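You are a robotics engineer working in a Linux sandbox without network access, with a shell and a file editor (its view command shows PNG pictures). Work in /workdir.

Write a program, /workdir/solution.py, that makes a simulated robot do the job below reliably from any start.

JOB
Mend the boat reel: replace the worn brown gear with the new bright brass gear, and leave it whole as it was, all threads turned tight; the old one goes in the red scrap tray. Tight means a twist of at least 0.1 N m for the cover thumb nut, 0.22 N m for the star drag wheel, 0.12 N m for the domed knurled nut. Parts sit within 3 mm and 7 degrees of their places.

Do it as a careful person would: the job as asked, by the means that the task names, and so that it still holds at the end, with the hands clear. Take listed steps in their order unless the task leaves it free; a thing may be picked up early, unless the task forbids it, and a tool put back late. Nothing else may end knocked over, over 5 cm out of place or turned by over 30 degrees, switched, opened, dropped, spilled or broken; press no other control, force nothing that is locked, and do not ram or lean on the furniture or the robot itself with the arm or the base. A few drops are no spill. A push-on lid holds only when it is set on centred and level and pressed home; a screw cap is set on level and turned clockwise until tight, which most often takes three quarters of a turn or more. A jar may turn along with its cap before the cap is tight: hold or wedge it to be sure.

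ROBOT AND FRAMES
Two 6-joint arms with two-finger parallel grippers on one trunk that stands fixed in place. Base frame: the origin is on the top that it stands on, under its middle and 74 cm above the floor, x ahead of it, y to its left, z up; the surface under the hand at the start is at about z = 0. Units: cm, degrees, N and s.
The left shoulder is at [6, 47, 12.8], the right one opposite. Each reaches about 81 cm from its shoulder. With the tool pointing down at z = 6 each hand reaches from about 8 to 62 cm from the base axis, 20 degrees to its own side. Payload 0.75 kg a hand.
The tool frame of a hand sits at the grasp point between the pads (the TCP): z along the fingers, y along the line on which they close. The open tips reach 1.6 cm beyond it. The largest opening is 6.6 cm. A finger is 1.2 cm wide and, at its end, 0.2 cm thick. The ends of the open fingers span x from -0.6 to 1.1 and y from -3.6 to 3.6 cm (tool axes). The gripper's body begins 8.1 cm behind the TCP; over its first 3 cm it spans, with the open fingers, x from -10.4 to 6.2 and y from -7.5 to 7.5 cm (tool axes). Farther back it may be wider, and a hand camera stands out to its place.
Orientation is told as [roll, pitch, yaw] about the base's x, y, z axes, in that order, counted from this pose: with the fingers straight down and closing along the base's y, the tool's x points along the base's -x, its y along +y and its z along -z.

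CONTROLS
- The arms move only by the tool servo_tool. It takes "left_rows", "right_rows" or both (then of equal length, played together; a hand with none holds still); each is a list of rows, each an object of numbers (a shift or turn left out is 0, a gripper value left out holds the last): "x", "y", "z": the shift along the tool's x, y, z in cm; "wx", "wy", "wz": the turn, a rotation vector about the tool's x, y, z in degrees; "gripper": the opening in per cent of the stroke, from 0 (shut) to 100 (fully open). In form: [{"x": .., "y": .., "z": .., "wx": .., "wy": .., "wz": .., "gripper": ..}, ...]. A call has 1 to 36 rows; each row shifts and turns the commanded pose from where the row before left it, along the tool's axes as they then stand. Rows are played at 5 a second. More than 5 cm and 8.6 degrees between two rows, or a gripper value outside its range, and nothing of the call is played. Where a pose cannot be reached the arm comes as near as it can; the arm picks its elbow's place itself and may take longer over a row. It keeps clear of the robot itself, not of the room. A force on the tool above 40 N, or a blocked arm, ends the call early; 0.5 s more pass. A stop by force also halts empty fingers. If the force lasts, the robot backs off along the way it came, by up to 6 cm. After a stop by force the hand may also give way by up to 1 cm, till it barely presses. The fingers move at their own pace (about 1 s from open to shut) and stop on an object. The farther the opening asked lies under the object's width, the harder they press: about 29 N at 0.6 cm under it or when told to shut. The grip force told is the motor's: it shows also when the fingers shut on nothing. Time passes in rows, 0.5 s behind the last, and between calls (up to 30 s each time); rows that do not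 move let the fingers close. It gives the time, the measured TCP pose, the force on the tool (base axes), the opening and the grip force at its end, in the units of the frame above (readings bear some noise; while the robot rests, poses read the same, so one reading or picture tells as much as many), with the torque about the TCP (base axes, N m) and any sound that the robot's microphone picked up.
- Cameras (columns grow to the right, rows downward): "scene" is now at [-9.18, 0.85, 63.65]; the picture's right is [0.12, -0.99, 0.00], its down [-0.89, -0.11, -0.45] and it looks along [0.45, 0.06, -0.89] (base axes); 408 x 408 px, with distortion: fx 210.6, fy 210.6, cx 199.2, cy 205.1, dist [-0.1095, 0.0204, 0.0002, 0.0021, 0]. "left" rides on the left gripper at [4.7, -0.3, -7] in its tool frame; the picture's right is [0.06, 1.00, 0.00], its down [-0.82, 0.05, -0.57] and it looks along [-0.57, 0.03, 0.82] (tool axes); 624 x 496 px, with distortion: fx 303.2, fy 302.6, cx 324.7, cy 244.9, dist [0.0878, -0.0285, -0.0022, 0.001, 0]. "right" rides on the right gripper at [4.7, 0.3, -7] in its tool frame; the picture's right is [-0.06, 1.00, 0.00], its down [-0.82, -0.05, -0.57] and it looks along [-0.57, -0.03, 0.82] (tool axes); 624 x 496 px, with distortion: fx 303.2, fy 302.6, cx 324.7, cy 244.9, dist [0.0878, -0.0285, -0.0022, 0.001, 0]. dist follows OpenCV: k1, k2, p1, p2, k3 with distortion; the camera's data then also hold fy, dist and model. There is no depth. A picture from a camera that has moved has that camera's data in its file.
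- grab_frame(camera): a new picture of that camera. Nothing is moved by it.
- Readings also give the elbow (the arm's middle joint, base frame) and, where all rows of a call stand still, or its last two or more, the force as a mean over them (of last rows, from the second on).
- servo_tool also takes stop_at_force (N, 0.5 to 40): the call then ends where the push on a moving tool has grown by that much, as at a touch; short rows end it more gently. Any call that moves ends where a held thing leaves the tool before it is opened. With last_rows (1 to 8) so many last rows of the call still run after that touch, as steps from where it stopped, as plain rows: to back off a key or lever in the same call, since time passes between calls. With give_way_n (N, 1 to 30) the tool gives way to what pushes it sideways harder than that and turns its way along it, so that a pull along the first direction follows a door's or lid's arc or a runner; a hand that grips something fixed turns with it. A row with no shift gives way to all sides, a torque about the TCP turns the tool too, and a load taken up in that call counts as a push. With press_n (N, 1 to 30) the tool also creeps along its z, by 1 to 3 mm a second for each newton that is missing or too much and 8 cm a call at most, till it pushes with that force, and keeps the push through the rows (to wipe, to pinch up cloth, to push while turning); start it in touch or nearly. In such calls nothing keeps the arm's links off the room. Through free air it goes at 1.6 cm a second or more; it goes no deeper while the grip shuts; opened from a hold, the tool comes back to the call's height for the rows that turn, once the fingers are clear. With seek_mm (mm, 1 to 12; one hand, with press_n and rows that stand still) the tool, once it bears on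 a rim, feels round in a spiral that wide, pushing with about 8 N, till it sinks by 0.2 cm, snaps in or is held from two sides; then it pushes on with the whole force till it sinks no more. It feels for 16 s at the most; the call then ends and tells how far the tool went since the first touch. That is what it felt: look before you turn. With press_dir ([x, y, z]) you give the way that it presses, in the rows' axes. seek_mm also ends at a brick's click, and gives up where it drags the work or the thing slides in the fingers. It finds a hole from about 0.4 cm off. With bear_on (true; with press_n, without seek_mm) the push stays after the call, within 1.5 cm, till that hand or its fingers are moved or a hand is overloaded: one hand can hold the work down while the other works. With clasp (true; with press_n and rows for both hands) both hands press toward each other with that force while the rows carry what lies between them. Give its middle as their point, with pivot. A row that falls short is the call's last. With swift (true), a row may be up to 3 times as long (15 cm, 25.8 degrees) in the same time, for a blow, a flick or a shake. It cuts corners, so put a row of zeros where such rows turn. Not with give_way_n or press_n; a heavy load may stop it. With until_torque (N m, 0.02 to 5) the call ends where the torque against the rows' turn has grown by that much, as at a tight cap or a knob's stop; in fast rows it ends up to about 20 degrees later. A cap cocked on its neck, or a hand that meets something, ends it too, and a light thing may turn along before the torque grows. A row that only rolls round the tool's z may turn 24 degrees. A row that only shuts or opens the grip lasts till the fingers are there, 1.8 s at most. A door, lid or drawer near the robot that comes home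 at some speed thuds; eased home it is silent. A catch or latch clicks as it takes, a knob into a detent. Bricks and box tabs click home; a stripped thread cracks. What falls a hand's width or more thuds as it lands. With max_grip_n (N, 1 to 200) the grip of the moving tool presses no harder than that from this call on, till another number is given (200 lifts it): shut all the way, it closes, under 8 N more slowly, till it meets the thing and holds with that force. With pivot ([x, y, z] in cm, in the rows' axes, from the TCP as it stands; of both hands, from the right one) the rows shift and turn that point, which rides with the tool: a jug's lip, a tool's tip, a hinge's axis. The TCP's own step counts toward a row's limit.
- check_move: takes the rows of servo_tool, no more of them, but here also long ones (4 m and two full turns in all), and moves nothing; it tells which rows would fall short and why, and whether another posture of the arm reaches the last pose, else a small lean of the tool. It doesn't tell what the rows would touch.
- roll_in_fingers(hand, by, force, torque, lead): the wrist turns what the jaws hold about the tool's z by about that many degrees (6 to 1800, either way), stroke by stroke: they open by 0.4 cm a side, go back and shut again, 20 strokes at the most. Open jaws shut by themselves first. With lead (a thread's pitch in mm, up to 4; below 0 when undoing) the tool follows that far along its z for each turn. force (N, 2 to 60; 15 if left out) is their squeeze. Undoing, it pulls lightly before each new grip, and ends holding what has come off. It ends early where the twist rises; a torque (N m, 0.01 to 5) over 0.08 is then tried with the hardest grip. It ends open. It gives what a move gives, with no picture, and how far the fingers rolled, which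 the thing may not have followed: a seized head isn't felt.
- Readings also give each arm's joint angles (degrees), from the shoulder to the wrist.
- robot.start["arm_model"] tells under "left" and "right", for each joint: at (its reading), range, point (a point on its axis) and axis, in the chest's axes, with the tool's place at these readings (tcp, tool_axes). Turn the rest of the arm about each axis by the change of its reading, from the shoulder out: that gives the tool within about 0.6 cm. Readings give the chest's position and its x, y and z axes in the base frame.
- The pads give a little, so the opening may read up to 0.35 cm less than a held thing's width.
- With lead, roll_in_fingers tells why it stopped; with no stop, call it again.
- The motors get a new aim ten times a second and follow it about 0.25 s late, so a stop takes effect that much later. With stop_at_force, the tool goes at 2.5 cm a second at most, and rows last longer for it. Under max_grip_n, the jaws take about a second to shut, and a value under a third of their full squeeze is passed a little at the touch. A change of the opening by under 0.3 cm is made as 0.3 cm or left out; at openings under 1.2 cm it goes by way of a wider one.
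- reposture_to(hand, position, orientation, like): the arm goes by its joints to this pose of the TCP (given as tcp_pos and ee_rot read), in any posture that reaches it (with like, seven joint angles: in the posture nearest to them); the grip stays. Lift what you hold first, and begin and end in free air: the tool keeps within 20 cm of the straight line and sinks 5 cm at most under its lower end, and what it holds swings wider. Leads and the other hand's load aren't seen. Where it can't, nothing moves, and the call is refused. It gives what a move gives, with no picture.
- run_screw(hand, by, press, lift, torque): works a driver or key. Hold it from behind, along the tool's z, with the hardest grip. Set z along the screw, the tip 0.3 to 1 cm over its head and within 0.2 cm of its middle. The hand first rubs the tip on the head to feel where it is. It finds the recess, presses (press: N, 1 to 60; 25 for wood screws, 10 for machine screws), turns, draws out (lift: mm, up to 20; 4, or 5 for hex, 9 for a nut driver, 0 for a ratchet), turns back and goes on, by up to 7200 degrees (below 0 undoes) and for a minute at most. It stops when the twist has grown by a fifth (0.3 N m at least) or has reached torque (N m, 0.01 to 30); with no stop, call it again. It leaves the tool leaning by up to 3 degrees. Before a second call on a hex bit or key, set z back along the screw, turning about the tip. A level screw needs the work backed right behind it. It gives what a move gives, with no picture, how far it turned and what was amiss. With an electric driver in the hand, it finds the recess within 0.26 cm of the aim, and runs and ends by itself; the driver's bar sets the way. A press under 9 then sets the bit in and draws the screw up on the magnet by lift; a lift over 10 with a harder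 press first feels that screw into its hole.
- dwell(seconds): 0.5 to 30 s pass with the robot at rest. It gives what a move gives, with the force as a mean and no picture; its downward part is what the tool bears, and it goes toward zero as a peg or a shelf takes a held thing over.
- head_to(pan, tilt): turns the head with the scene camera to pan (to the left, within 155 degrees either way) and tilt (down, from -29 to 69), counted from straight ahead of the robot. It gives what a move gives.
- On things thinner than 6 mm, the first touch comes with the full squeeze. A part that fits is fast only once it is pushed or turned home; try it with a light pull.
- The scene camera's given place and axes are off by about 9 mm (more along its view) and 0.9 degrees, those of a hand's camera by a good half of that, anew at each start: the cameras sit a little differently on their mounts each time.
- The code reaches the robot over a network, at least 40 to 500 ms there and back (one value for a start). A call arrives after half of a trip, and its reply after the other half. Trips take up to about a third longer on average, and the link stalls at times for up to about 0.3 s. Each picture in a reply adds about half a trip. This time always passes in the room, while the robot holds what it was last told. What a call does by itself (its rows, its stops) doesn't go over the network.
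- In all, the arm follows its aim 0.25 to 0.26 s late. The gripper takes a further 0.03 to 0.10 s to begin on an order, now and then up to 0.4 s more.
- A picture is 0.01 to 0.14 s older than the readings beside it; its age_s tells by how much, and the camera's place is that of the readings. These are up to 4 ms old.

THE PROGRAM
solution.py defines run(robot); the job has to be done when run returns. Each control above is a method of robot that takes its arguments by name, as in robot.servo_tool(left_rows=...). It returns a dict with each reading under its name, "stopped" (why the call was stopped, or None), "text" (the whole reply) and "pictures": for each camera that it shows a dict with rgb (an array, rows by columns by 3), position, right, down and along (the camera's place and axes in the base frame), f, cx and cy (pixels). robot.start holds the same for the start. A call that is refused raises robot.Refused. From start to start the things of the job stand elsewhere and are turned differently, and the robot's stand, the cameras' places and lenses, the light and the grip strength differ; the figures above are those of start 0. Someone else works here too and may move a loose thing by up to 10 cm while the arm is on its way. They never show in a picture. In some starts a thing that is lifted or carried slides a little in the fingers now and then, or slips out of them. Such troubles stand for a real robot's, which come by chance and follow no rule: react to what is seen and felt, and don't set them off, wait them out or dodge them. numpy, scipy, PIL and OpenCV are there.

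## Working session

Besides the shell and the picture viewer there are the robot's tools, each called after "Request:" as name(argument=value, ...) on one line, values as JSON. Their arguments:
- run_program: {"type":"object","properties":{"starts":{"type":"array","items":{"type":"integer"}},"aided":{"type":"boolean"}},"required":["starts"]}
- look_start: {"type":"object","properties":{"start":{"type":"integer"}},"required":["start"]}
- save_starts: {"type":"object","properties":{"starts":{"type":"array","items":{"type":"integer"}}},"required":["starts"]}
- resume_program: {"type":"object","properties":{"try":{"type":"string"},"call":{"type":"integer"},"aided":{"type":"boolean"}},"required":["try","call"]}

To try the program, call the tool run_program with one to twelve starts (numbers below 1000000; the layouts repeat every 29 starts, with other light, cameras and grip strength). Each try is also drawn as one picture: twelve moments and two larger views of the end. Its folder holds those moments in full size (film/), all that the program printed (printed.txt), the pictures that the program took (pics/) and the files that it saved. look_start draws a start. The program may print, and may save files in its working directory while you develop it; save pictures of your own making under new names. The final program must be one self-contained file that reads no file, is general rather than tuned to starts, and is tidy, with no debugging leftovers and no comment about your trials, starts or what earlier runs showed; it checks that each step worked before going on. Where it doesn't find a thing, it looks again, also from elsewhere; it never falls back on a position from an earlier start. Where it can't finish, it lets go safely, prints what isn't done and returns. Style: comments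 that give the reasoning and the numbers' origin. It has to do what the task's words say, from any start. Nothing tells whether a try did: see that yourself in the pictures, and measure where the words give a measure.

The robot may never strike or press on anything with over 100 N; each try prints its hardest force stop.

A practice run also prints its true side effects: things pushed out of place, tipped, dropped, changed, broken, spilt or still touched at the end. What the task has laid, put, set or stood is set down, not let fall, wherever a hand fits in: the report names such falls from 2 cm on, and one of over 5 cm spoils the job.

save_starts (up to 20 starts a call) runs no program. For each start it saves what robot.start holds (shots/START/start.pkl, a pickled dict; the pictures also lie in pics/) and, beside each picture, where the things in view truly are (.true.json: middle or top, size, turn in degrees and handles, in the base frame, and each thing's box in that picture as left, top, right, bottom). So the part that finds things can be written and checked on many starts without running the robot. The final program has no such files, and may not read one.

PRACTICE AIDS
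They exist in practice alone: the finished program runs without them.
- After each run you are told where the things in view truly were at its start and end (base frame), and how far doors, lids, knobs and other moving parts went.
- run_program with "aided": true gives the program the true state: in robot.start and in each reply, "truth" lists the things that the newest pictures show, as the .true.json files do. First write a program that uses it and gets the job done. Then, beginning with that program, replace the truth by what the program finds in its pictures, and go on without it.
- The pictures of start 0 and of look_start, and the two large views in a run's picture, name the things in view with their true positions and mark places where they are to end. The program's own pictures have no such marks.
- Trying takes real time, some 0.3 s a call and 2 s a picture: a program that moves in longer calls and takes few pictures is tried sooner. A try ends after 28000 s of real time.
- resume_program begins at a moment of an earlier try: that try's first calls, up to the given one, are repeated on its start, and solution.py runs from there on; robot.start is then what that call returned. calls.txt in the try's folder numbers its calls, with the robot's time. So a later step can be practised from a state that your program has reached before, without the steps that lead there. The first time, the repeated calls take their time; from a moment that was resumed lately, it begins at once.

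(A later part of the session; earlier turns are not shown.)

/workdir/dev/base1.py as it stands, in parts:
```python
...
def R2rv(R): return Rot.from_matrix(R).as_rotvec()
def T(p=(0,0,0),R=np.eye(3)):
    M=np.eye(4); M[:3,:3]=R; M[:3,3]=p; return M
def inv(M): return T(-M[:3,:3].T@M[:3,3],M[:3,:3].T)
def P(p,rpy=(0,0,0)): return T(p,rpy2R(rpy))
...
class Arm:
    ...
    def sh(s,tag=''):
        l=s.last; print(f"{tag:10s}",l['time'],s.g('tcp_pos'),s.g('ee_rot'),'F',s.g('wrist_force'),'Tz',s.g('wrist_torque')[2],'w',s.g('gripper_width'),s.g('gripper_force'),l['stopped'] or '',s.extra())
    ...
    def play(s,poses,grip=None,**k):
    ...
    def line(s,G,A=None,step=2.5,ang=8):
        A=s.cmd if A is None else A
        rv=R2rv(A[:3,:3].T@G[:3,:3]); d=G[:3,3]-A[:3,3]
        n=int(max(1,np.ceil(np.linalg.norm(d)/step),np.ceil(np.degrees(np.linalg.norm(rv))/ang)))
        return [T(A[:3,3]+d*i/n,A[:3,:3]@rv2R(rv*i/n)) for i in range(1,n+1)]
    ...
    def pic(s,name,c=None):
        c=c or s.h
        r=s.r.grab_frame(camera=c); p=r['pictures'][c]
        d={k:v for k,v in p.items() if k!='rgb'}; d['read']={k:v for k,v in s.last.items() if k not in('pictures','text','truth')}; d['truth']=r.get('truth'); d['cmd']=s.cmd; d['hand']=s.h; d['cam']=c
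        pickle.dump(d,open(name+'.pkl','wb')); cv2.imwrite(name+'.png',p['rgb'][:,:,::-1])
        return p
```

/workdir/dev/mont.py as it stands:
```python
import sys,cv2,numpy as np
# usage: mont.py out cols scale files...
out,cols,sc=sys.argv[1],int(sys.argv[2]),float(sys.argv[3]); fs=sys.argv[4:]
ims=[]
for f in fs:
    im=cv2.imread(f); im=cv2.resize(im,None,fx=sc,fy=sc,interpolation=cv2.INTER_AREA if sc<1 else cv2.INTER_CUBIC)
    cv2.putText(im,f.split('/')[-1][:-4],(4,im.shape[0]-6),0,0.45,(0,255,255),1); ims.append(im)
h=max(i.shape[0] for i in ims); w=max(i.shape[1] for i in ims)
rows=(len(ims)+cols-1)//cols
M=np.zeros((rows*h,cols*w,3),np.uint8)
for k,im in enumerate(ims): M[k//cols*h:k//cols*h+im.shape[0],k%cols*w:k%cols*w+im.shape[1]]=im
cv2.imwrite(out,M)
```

View /workdir/m.png

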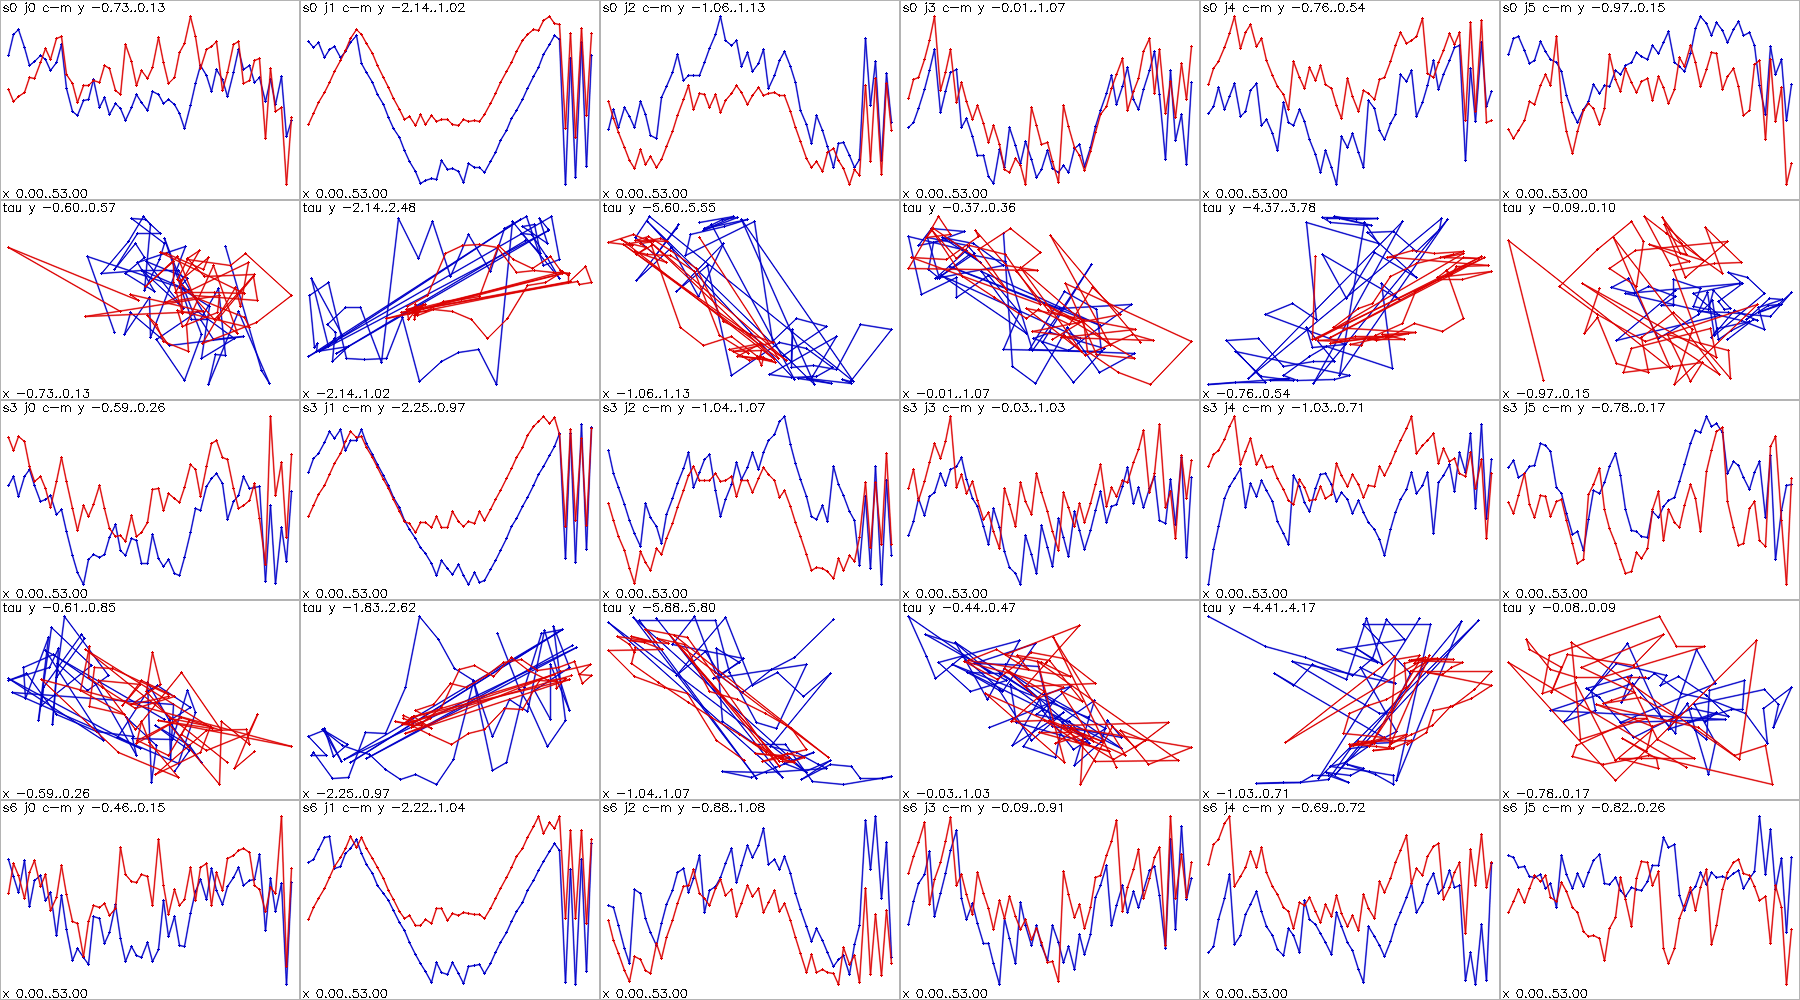

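```bash
cd /workdir; python3 -c "
import pickle,numpy as np
np.set_printoptions(precision=2,suppress=True,linewidth=200,formatter={'float':lambda x:'%5.2f'%x})
o=pickle.load(open('runs/007_start3/id.pkl','rb'))
L=o[1]
for r in L: print(r[0,:3]-L[0,0,:3],r[2]-L[0,2])
"
```

```text
[ 0.00  0.00  0.00] [ 0.00  0.00  0.00  0.00  0.00  0.00]
[ 0.12  0.20 -0.20] [ 0.20  0.00  0.00  0.00  0.00  0.20]
[ 0.24  0.40 -0.40] [ 0.20  0.00  0.00  0.30  0.10  0.20]
[ 0.36  0.60 -0.60] [ 0.40  0.00  0.00  0.30  0.10  0.20]
[ 0.48  0.80 -0.80] [ 0.60  0.00  0.00  0.30  0.10  0.50]
[ 0.60  1.00 -1.00] [ 0.80  0.00  0.00  0.30  0.10  0.70]
[ 0.72  1.20 -1.20] [ 0.90  0.00 -0.60  0.50  0.70  0.70]
[ 0.84  1.40 -1.40] [ 1.10  0.00 -0.70  0.50  0.70  0.80]
[ 0.96  1.60 -1.60] [ 1.30  0.00 -0.80  0.50  0.70  1.00]
[ 1.08  1.80 -1.80] [ 1.30  0.30 -1.30  1.00  1.10  1.10]
[ 1.20  2.00 -2.00] [ 1.30  0.50 -1.40  1.10  1.10  1.20]
[ 1.08  1.80 -1.80] [ 1.30  0.50 -1.40  1.10  1.10  1.20]
[ 0.96  1.60 -1.60] [ 1.30  0.50 -1.40  0.90  1.00  1.20]
[ 0.84  1.40 -1.40] [ 1.30  0.50 -1.40  0.90  1.00  1.20]
[ 0.72  1.20 -1.20] [ 1.10  0.50 -1.40  0.90  1.00  1.10]
[ 0.60  1.00 -1.00] [ 1.00  0.50 -1.40  0.70  1.00  0.60]
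[ 0.48  0.80 -0.80] [ 0.80  0.50 -1.30  0.70  0.90  0.40]
[ 0.36  0.60 -0.60] [ 0.60  0.50 -0.90  0.70  0.50  0.20]
[ 0.24  0.40 -0.40] [ 0.60  0.50 -0.70  0.20  0.50  0.30]
[ 0.12  0.20 -0.20] [ 0.60  0.30 -0.50  0.20  0.50  0.30]
[ 0.00  0.00  0.00] [ 0.50  0.30 -0.40  0.20  0.40  0.30]
[-0.12 -0.20  0.20] [ 0.40 -0.10 -0.10 -0.20  0.10  0.20]
[-0.24 -0.40  0.40] [ 0.30 -0.30  0.10 -0.20  0.10  0.20]
[-0.36 -0.60  0.60] [ 0.00 -0.40  0.20 -0.20  0.00  0.00]
[-0.48 -0.80  0.80] [ 0.00 -0.80  0.70 -0.60 -0.50 -0.20]
[-0.60 -1.00  1.00] [-0.10 -0.80  0.70 -0.60 -0.50 -0.30]
[-0.72 -1.20  1.20] [-0.30 -1.00  0.90 -0.60 -0.50 -0.50]
[-0.84 -1.40  1.40] [-0.60 -1.50  1.20 -0.60 -0.70 -0.80]
[-0.96 -1.60  1.60] [-0.70 -1.50  1.20 -0.60 -0.70 -1.00]
[-1.08 -1.80  1.80] [-0.70 -1.60  1.30 -1.10 -0.70 -0.80]
[-1.20 -2.00  2.00] [-0.90 -1.90  1.60 -1.10 -1.00 -1.20]
[-1.32 -2.20  2.20] [-1.00 -2.10  1.90 -1.10 -1.10 -1.20]
[-1.44 -2.40  2.40] [-1.10 -2.50  2.30 -1.40 -1.40 -1.30]
[-1.56 -2.60  2.60] [-1.30 -2.50  2.40 -1.40 -1.40 -1.50]
[-1.44 -2.40  2.40] [-1.30 -2.50  2.40 -1.40 -1.40 -1.50]
[-1.32 -2.20  2.20] [-1.10 -2.50  2.40 -1.40 -1.40 -1.30]
[-1.20 -2.00  2.00] [-0.90 -2.50  2.40 -1.40 -1.40 -1.00]
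[-1.08 -1.80  1.80] [-0.90 -2.50  2.40 -1.00 -1.40 -1.20]
[-0.96 -1.60  1.60] [-0.90 -2.50  2.40 -1.00 -1.40 -1.20]
[-0.84 -1.40  1.40] [-0.80 -2.50  2.20 -0.80 -0.90 -1.20]
[-0.72 -1.20  1.20] [-0.60 -2.50  2.00 -0.80 -0.90 -1.10]
[-0.60 -1.00  1.00] [-0.50 -2.50  1.80 -0.70 -0.80 -0.60]
[-0.48 -0.80  0.80] [-0.20 -2.50  1.70 -0.70 -0.80 -0.30]
[-0.36 -0.60  0.60] [ 0.00 -2.40  1.30 -0.60 -0.40 -0.10]
[-0.24 -0.40  0.40] [ 0.10 -2.30  1.20 -0.60 -0.40  0.00]
[-0.12 -0.20  0.20] [ 0.20 -2.00  0.80 -0.10 -0.10 -0.10]
[ 0.00  0.00  0.00] [ 0.20 -1.90  0.70 -0.10  0.00  0.00]
[ 1.20  2.00 -2.00] [ 1.60  0.40 -1.60  0.80  1.30  1.40]
[-1.20 -2.00  2.00] [-0.60 -1.80  1.70 -1.10 -1.00 -1.00]
[ 0.60  1.00 -1.00] [ 0.50 -0.70 -0.50  0.60  0.50  0.30]
[-0.90 -1.50  1.50] [-0.60 -1.40  1.20 -0.60 -0.60 -1.30]
[ 1.80  3.00 -3.00] [ 1.90  1.50 -2.50  1.60  1.80  1.90]
[-1.80 -3.00  3.00] [-1.30 -2.80  2.30 -1.80 -1.00 -1.30]
[ 0.00  0.00  0.00] [ 0.10 -1.70  0.50 -0.20  0.10 -0.10]
```

```bash
cd /workdir; python3 dev/mont.py m.png 4 0.7 $(for s in 1 2 3 4 5 6; do echo shots/$s/pics/000_left.png shots/$s/pics/000_right.png; done); for s in 1 2 3 4; do cat shots/$s/pics/000_left.json | cut -c140-; echo;  cat shots/$s/pics/000_right.json | cut -c140-; echo; done; python3 -c "
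import sys; sys.path.insert(0,'dev')
from base1 import *
for s in range(5):
  d=pickle.load(open(f'shots/{s}/start.pkl','rb'))
  for h in ['left','right']:
    p=d['pictures'][h]; C=T(p['position'],np.c_[p['right'],p['down'],p['along']]); X=inv(P(d[h+'_tcp_pos'],d[h+'_ee_rot']))@C
    print(s,h,X[:3,3],np.degrees(R2rv(X[:3,:3])))
"
```

```text
": 303.2, "cx": 324.7, "cy": 244.9, "fy": 302.6, "dist": [0.0878, -0.0285, -0.0022, 0.001, 0], "model": "radial", "age_s": 0.034}

05], "f": 303.2, "cx": 324.7, "cy": 244.9, "fy": 302.6, "dist": [0.0878, -0.0285, -0.0022, 0.001, 0], "model": "radial", "age_s": 0.022}

, "f": 303.2, "cx": 324.7, "cy": 244.9, "fy": 302.6, "dist": [0.0878, -0.0285, -0.0022, 0.001, 0], "model": "radial", "age_s": 0.039}

225], "f": 303.2, "cx": 324.7, "cy": 244.9, "fy": 302.6, "dist": [0.0878, -0.0285, -0.0022, 0.001, 0], "model": "radial", "age_s": 0.035}

 "f": 303.2, "cx": 324.7, "cy": 244.9, "fy": 302.6, "dist": [0.0878, -0.0285, -0.0022, 0.001, 0], "model": "radial", "age_s": 0.031}

], "f": 303.2, "cx": 324.7, "cy": 244.9, "fy": 302.6, "dist": [0.0878, -0.0285, -0.0022, 0.001, 0], "model": "radial", "age_s": 0.029}

], "f": 303.2, "cx": 324.7, "cy": 244.9, "fy": 302.6, "dist": [0.0878, -0.0285, -0.0022, 0.001, 0], "model": "radial", "age_s": 0.036}

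07], "f": 303.2, "cx": 324.7, "cy": 244.9, "fy": 302.6, "dist": [0.0878, -0.0285, -0.0022, 0.001, 0], "model": "radial", "age_s": 0.023}

0 left [ 4.73 -0.25 -7.02] [-28.09 -26.4   83.77]
0 right [ 4.79  0.18 -6.92] [-26.86 -28.46  90.32]
1 left [ 4.72 -0.23 -6.95] [-28.02 -26.67  83.69]
1 right [ 4.78  0.18 -6.93] [-26.89 -28.71  90.26]
2 left [ 4.64 -0.23 -6.88] [-27.91 -26.5   83.61]
2 right [ 4.61  0.14 -6.58] [-26.76 -28.56  90.23]
3 left [ 4.75 -0.28 -7.  ] [-28.03 -26.47  83.59]
3 right [ 4.79  0.15 -6.91] [-26.87 -28.52  90.17]
4 left [ 4.74 -0.25 -6.97] [-28.08 -26.55  83.49]
4 right [ 4.81  0.17 -6.9 ] [-26.86 -28.55  90.09]
```

View /workdir/m.png

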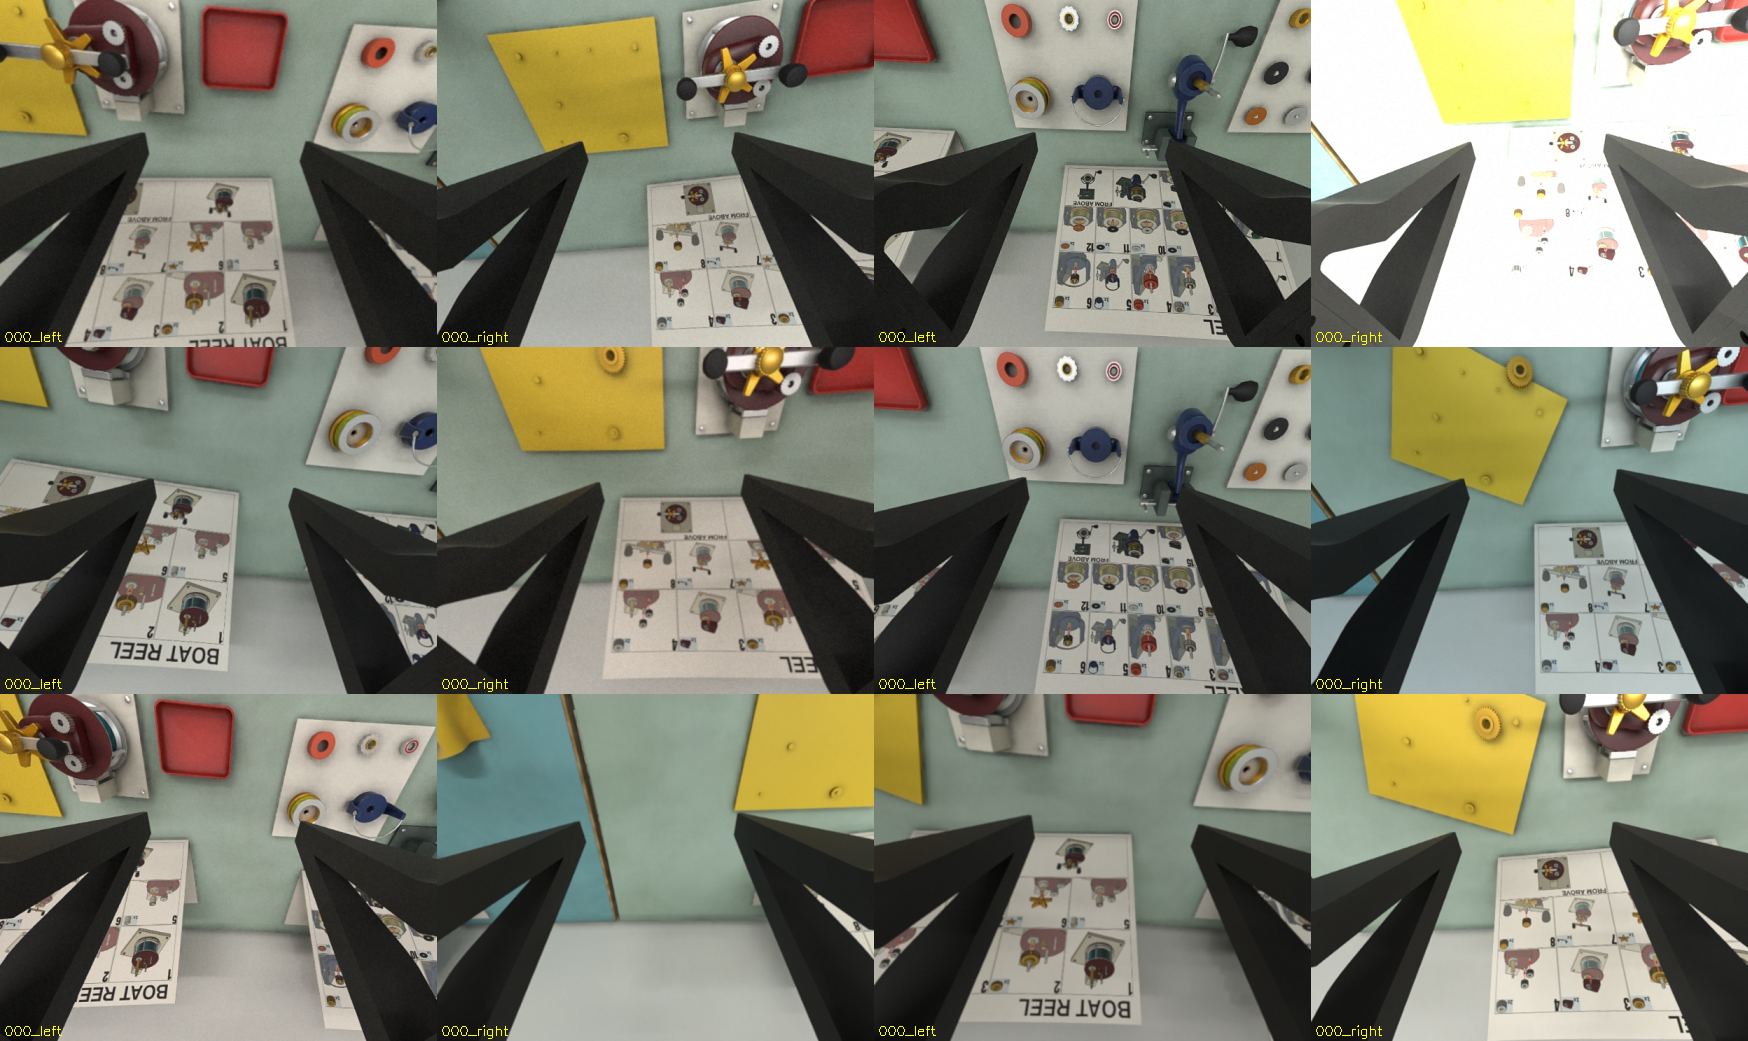

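```bash
cd /workdir; python3 -c "
import sys; sys.path.insert(0,'dev')
from base1 import *
for s in range(31):
  d=pickle.load(open(f'shots/{s}/start.pkl','rb'))
  print(s,*[(str(np.percentile(p['rgb'].reshape(-1,3),75,axis=0).astype(int)),p['f'],p['cx']) for p in d['pictures'].values()])
" | sed "s/, 303.2, 324.7//g; s/, 210.6, 199.2//g; s/[()']//g"
cat > dev/e5.py <<'E'
def run(robot):
    A={h:Arm(robot,h) for h in('left','right')}
    c=[t for t in robot.start['truth'] if t['name']=='domed knurled nut'][0]['centre']; c=np.array([c[0],c[1],0])
    for h,a in A.items(): a.play(a.line(P([30,42 if h=='left' else -42,32])))
    for h,a in A.items():
        sg=1 if h=='left' else -1
        home=a.cmd
        a.play(a.line(P([18,sg*22,26],[0,25,0])))
        for g in [6.6,5.28,3.96,2.64,1.32]:
            a.play([a.cmd],grip=g); a.pic(f'{h}_g{g}')
        a.play([a.cmd],grip=6.6)
        if (c[1]>-2.5)==(h=='left'):
            k=0
            for d,rpy in [([0,0,24],[0,0,0]),([0,0,21],[0,0,0]),([0,0,21],[0,0,-sg*45]),([0,0,21],[0,0,-sg*90]),([0,0,21],[0,0,-sg*135]),([0,0,21],[0,0,-sg*179]),([0,0,21],[0,0,-sg*225]),([0,0,21],[0,0,-sg*90]),([0,0,21],[0,0,0]),([0,0,21],[0,0,sg*45]),([0,0,21],[0,0,sg*90]),
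                          ([-6,0,24],[0,0,0]),([-8,sg*6,21],[0,0,0]),([-8,sg*8,15],[0,0,-sg*45]),([-8,sg*8,9],[0,0,-sg*45]),([0,sg*13,12],[0,0,-sg*90]),([0,sg*13,22],[0,0,-sg*90]),([6,sg*10,22],[0,0,-sg*135]),([0,sg*20,28],[0,0,-sg*90]),([-10,sg*20,10],[0,0,-sg*60]),([-4,sg*5,24],[0,15,0]),([-4,sg*5,24],[-sg*20,0,0])]:
                G=P(c+d,rpy); a.play(a.line(G)+[G]); a.pic(f'v{k:02d}'); k+=1
                if a.last['stopped']: a.sh(str(k))
        a.play(a.line(home))
E
cat dev/base1.py dev/e5.py > solution.py
```

```text
0 [164 180 174] [157 158 147] [177 174 161]
1 [180 184 177], 194.7, 199.2 [171 162 142] [165 156 141]
2 [167 170 162], 223.2, 199.2 [255 255 255] [159 159 149]
3 [164 165 159], 194.6, 199.2 [179 165 143] [159 156 147]
4 [155 165 161], 248.4, 199.2 [158 166 158] [151 155 144]
5 [169 166 155], 218.2, 199.2 [171 173 149] [178 171 158]
6 [172 169 155], 222.2, 199.2 [206 195 166] [147 143 130]
7 [189 186 167], 231.5, 199.2 [174 158 132] [193 192 186]
8 [178 178 165], 219.6, 199.2 [185 175 151] [154 152 135]
9 [170 174 167], 203.3, 199.2 [192 190 171] [163 169 154]
10 [178 174 158], 238.7, 199.2 [145 143 130] [156 155 143]
11 [158 158 147], 201.6, 199.2 [158 159 144] [185 183 169]
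12 [172 173 162], 182.9, 199.2 [213 195 173] [175 170 154]
13 [157 154 143], 191.2, 199.2 [175 160 143] [163 162 145]
14 [173 178 170], 208.2, 199.2 [177 161 141] [160 159 147]
15 [162 168 166], 183.0, 199.2 [176 174 151] [174 168 158]
16 [177 177 168], 201.6, 199.2 [176 175 150] [162 163 145]
17 [150 156 142], 198.4, 199.2 [163 150 130] [160 165 157]
18 [210 205 185] [152 145 126] [187 177 160]
19 [171 171 161], 207.9, 199.2 [147 147 129] [172 166 151]
20 [186 186 176], 232.3, 199.2 [173 159 137] [168 167 153]
21 [158 159 147], 203.8, 199.2 [172 154 135] [171 172 163]
22 [160 167 159], 245.6, 199.2 [151 149 131] [171 164 155]
23 [187 186 174], 206.9, 199.2 [170 166 140] [172 169 151]
24 [164 157 141], 225.1, 199.2 [195 176 146] [169 169 152]
25 [177 173 157], 240.6, 199.2 [203 185 160] [174 167 152]
26 [196 183 167], 189.3, 199.2 [177 167 143] [177 176 165]
27 [158 158 145], 222.1, 199.2 [200 190 170] [156 156 142]
28 [162 162 151], 224.0, 199.2 [153 152 134] [171 161 144]
29 [172 168 148], 211.3, 199.2 [175 163 146] [175 178 167]
30 [200 208 202], 208.1, 199.2 [158 163 151] [159 153 143]
```

Request:
run_program(starts=[2,3,4,6], aided=true)

```text
start 2: the program ran to its end; ended at 112 s after 72 calls; force stops 0; side effects: none; picture: runs/008_start2/film.png
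truly, at the start (base frame, cm): bright brass gear middle [13.5, -12.2, 0.8], turned -55.0 degrees; gear case cover middle [27.0, -4.0, 9.9], turned -90.0 degrees; white spacer sleeve middle [27.0, -5.3, 11.5], turned -90.0 degrees; twin knob handle middle [27.0, -5.3, 15.6], turned -90.0 degrees; cover thumb nut middle [29.1, -1.2, 11.3], turned -90.0 degrees; cover thumb nut middle [24.9, -1.2, 11.3], turned -90.0 degrees; star drag wheel middle [27.0, -5.5, 13.2], turned -90.0 degrees; domed knurled nut middle [27.0, -5.3, 15.3], turned -90.0 degrees; red scrap tray top [26.3, 13.0, 0.4], turned -90.0 degrees; surf reel rotor middle [35.6, 45.5, 3.7], turned -90.0 degrees; pinion bearing middle [24.8, 47.8, 1.6], turned -90.0 degrees; roller clutch middle [24.8, 41.2, 1.6], turned -90.0 degrees; surf reel spool middle [35.8, 33.8, 3.0], turned -90.0 degrees; yellow parts board middle [31.2, -26.0, 0.9], turned -90.0 degrees; white parts board middle [32.2, 40.0, 0.8], turned -90.0 degrees; clutch hood middle [25.3, 33.5, 1.7], turned -90.0 degrees
truly, at the end (base frame, cm): bright brass gear middle [13.5, -12.2, 0.8], turned -55.0 degrees; gear case cover middle [27.0, -4.0, 9.9], turned -90.0 degrees; twin knob handle middle [27.0, -5.3, 15.6], turned -90.0 degrees; cover thumb nut middle [29.1, -1.2, 11.3], turned -90.0 degrees; cover thumb nut middle [24.9, -1.2, 11.3], turned -90.0 degrees; star drag wheel middle [27.0, -5.5, 13.2], turned -90.0 degrees; domed knurled nut middle [27.0, -5.3, 15.3], turned -90.0 degrees; red scrap tray top [26.3, 13.0, 0.4], turned -90.0 degrees; surf reel rotor middle [35.6, 45.5, 3.7], turned -90.0 degrees; surf reel spool middle [35.8, 33.8, 3.0], turned -90.0 degrees; roller clutch middle [24.8, 41.2, 1.6], turned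 -90.0 degrees; pinion bearing middle [24.8, 47.8, 1.6], turned -90.0 degrees; clutch hood middle [25.3, 33.5, 1.7], turned -90.0 degrees; white parts board middle [32.2, 40.0, 0.8], turned -90.0 degrees; yellow parts board middle [31.2, -26.0, 0.9], turned -90.0 degrees; leaflet middle [60.7, 59.0, 13.3], turned -90.0 degrees

start 3: the program ran to its end; ended at 83 s after 72 calls; force stops 0; side effects: none; picture: runs/008_start3/film.png
truly, at the start (base frame, cm): bright brass gear middle [20.4, -16.9, 1.6], turned -31.0 degrees; gear case cover middle [22.0, 1.0, 9.9], turned -90.0 degrees; twin knob handle middle [22.0, -0.3, 15.6], turned -90.0 degrees; cover thumb nut middle [24.1, 3.8, 11.3], turned -90.0 degrees; cover thumb nut middle [19.9, 3.8, 11.3], turned -90.0 degrees; star drag wheel middle [22.0, -0.5, 13.2], turned -90.0 degrees; domed knurled nut middle [22.0, -0.3, 15.3], turned -90.0 degrees; red scrap tray top [21.3, 18.0, 0.4], turned -90.0 degrees; red scrap tray middle [21.3, 18.0, 1.1], turned -90.0 degrees; yellow parts board middle [22.9, -22.3, 0.9], turned -91.0 degrees; surf reel spool middle [30.8, 38.8, 3.0], turned -90.0 degrees; leaflet middle [53.4, 1.3, 13.3], turned -92.0 degrees; clutch hood middle [20.3, 38.5, 1.7], turned -90.0 degrees; white parts board middle [27.2, 45.0, 0.8], turned -90.0 degrees; roller clutch middle [19.8, 46.2, 1.6], turned -90.0 degrees; surf reel rotor middle [30.6, 50.5, 3.7], turned -90.0 degrees
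truly, at the end (base frame, cm): bright brass gear middle [20.4, -16.9, 1.6], turned -31.0 degrees; gear case cover middle [22.0, 1.0, 9.9], turned -90.0 degrees; white spacer sleeve middle [22.0, -0.3, 11.5], turned -90.0 degrees; twin knob handle middle [22.0, -0.3, 15.6], turned -90.0 degrees; cover thumb nut middle [19.9, 3.8, 11.3], turned -90.0 degrees; star drag wheel middle [22.0, -0.5, 13.2], turned -90.0 degrees; domed knurled nut middle [22.0, -0.3, 15.3], turned -90.0 degrees; red scrap tray top [21.3, 18.0, 0.4], turned -90.0 degrees; surf reel spool middle [30.8, 38.8, 3.0], turned -90.0 degrees; surf reel rotor middle [30.6, 50.5, 3.7], turned -90.0 degrees; clutch hood middle [20.3, 38.5, 1.7], turned -90.0 degrees; white parts board middle [27.2, 45.0, 0.8], turned -90.0 degrees; roller clutch middle [19.8, 46.2, 1.6], turned -90.0 degrees; pinion bearing middle [19.8, 52.8, 1.6], turned -90.0 degrees; yellow parts board middle [22.9, -22.3, 0.9], turned -91.0 degrees; red scrap tray middle [21.3, 18.0, 1.1], turned -90.0 degrees

start 4: the program ran to its end; ended at 79 s after 72 calls; force stops 0; side effects: none; picture: runs/008_start4/film.png
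truly, at the start (base frame, cm): bright brass gear middle [24.8, -22.5, 1.5], turned 122.0 degrees; gear case cover middle [27.0, -4.0, 9.9], turned -90.0 degrees; white spacer sleeve middle [27.0, -5.3, 11.5], turned -90.0 degrees; twin knob handle middle [27.0, -5.3, 15.6], turned -90.0 degrees; cover thumb nut middle [29.1, -1.2, 11.3], turned -90.0 degrees; cover thumb nut middle [24.9, -1.2, 11.3], turned -90.0 degrees; star drag wheel middle [27.0, -5.5, 13.2], turned -90.0 degrees; domed knurled nut middle [27.0, -5.3, 15.3], turned -90.0 degrees; red scrap tray top [26.3, 13.0, 0.4], turned -90.0 degrees; surf reel rotor middle [35.6, 45.5, 3.7], turned -90.0 degrees; pinion bearing middle [24.8, 47.8, 1.6], turned -90.0 degrees; roller clutch middle [24.8, 41.2, 1.6], turned -90.0 degrees; surf reel spool middle [35.8, 33.8, 3.0], turned -90.0 degrees; white parts board middle [32.2, 40.0, 0.8], turned -90.0 degrees; clutch hood middle [25.3, 33.5, 1.7], turned -90.0 degrees; yellow parts board middle [32.4, -31.2, 0.9], turned -116.0 degrees
truly, at the end (base frame, cm): bright brass gear middle [24.8, -22.5, 1.5], turned 122.0 degrees; gear case cover middle [27.0, -4.0, 9.9], turned -90.0 degrees; twin knob handle middle [27.0, -5.3, 15.6], turned -90.0 degrees; cover thumb nut middle [24.9, -1.2, 11.3], turned -90.0 degrees; star drag wheel middle [27.0, -5.5, 13.2], turned -90.0 degrees; domed knurled nut middle [27.0, -5.3, 15.3], turned -90.0 degrees; red scrap tray top [26.3, 13.0, 0.4], turned -90.0 degrees; surf reel rotor middle [35.6, 45.5, 3.7], turned -90.0 degrees; surf reel spool middle [35.8, 33.8, 3.0], turned -90.0 degrees; roller clutch middle [24.8, 41.2, 1.6], turned -90.0 degrees; pinion bearing middle [24.8, 47.8, 1.6], turned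 -90.0 degrees; clutch hood middle [25.3, 33.5, 1.7], turned -90.0 degrees; white parts board middle [32.2, 40.0, 0.8], turned -90.0 degrees; yellow parts board middle [32.4, -31.2, 0.9], turned -116.0 degrees; leaflet middle [60.7, 59.0, 13.3], turned -90.0 degrees; red scrap tray middle [26.3, 13.0, 1.1], turned -90.0 degrees

start 6: the program ran to its end; ended at 83 s after 72 calls; force stops 0; side effects: none; picture: runs/008_start6/film.png
truly, at the start (base frame, cm): bright brass gear middle [23.6, -15.7, 1.6], turned -163.0 degrees; gear case cover middle [22.0, 1.0, 9.9], turned -90.0 degrees; twin knob handle middle [22.0, -0.3, 15.6], turned -90.0 degrees; cover thumb nut middle [24.1, 3.8, 11.3], turned -90.0 degrees; cover thumb nut middle [19.9, 3.8, 11.3], turned -90.0 degrees; star drag wheel middle [22.0, -0.5, 13.2], turned -90.0 degrees; domed knurled nut middle [22.0, -0.3, 15.3], turned -90.0 degrees; red scrap tray top [21.3, 18.0, 0.4], turned -90.0 degrees; red scrap tray middle [21.3, 18.0, 1.1], turned -90.0 degrees; yellow parts board middle [27.2, -22.4, 0.9], turned -109.0 degrees; surf reel spool middle [30.8, 38.8, 3.0], turned -90.0 degrees; leaflet middle [54.6, 3.8, 13.3], turned -86.0 degrees; clutch hood middle [20.3, 38.5, 1.7], turned -90.0 degrees; white parts board middle [27.2, 45.0, 0.8], turned -90.0 degrees; roller clutch middle [19.8, 46.2, 1.6], turned -90.0 degrees; surf reel rotor middle [30.6, 50.5, 3.7], turned -90.0 degrees
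truly, at the end (base frame, cm): bright brass gear middle [23.6, -15.7, 1.6], turned -163.0 degrees; gear case cover middle [22.0, 1.0, 9.9], turned -90.0 degrees; white spacer sleeve middle [22.0, -0.3, 11.5], turned -90.0 degrees; twin knob handle middle [22.0, -0.3, 15.6], turned -90.0 degrees; cover thumb nut middle [24.1, 3.8, 11.3], turned -90.0 degrees; cover thumb nut middle [19.9, 3.8, 11.3], turned -90.0 degrees; star drag wheel middle [22.0, -0.5, 13.2], turned -90.0 degrees; domed knurled nut middle [22.0, -0.3, 15.3], turned -90.0 degrees; red scrap tray top [21.3, 18.0, 0.4], turned -90.0 degrees; surf reel spool middle [30.8, 38.8, 3.0], turned -90.0 degrees; surf reel rotor middle [30.6, 50.5, 3.7], turned -90.0 degrees; clutch hood middle [20.3, 38.5, 1.7], turned -90.0 degrees; white parts board middle [27.2, 45.0, 0.8], turned -90.0 degrees; roller clutch middle [19.8, 46.2, 1.6], turned -90.0 degrees; pinion bearing middle [19.8, 52.8, 1.6], turned -90.0 degrees; yellow parts board middle [27.2, -22.4, 0.9], turned -109.0 degrees
```

```bash
cd /workdir; cd runs/008_start2;  python3 ../../dev/mont.py ../../m.png 6 0.5 v*.png right_g6.6.png right_g2.64.png
```

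```text
(no output)
```

View /workdir/m.png

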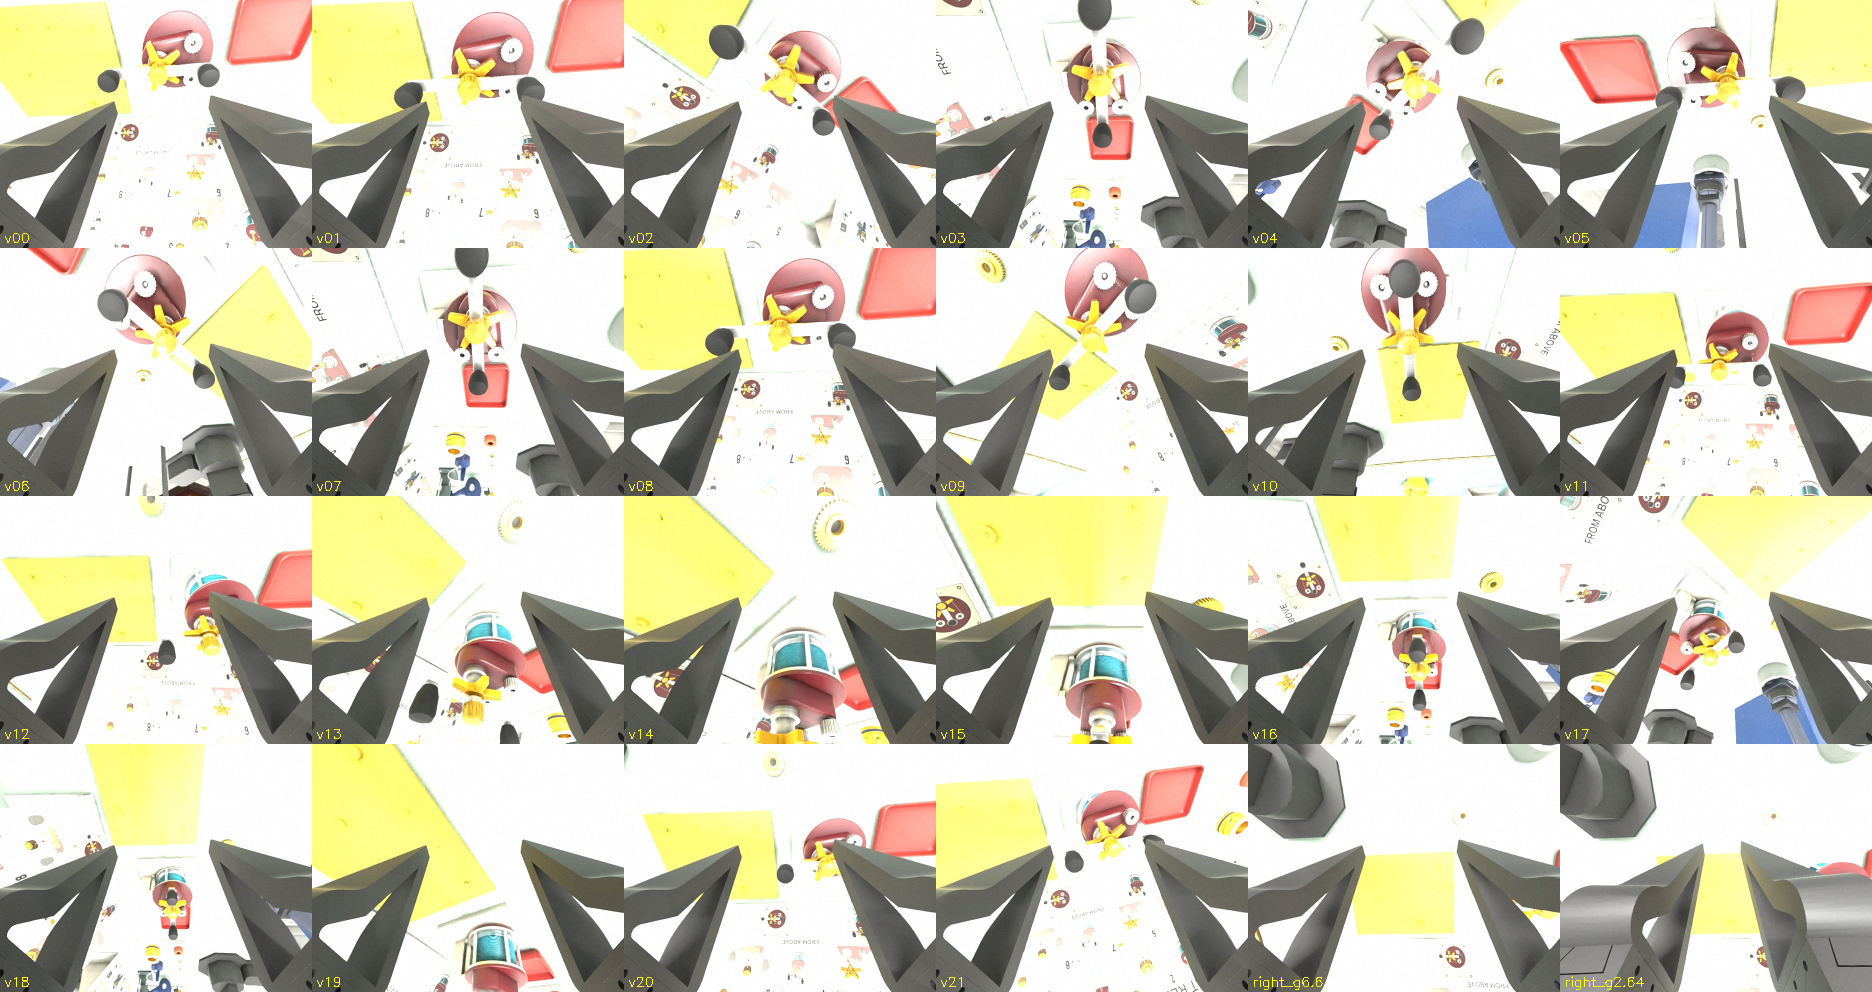

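```bash
cd /workdir; cat > dev/crop.py <<'E'
import sys,cv2,numpy as np
# crop.py out scale  file,x0,y0,x1,y1 ...
out,sc=sys.argv[1],float(sys.argv[2]); ims=[]
for a in sys.argv[3:]:
    f,*b=a.split(','); x0,y0,x1,y1=map(int,b)
    im=cv2.resize(cv2.imread(f)[y0:y1,x0:x1],None,fx=sc,fy=sc,interpolation=cv2.INTER_CUBIC)
    st=20 if sc>=2.5 else 50
    for x in range((x0//st+1)*st,x1,st): X=int((x-x0+.5)*sc); cv2.line(im,(X,0),(X,8),(255,0,255)); cv2.putText(im,str(x),(X-10,20),0,0.35,(255,0,255),1)
    for y in range((y0//st+1)*st,y1,st): Y=int((y-y0+.5)*sc); cv2.line(im,(0,Y),(8,Y),(255,0,255)); cv2.putText(im,str(y),(10,Y+4),0,0.35,(255,0,255),1)
    ims.append(im)
h=max(i.shape[0] for i in ims)
cv2.imwrite(out,np.hstack([np.pad(i,((0,h-i.shape[0]),(0,4),(0,0))) for i in ims]))
E
R=runs/008_start2; python3 dev/crop.py m.png 2.5 $R/right_g6.6.png,0,180,260,496 $R/right_g2.64.png,120,180,500,496; R=runs/008_start6;  python3 dev/crop.py m2.png 2.5 $R/v13.png,200,170,460,496 $R/v11.png,200,40,460,300 $R/v14.png,200,170,460,496
```

```text
(no output)
```

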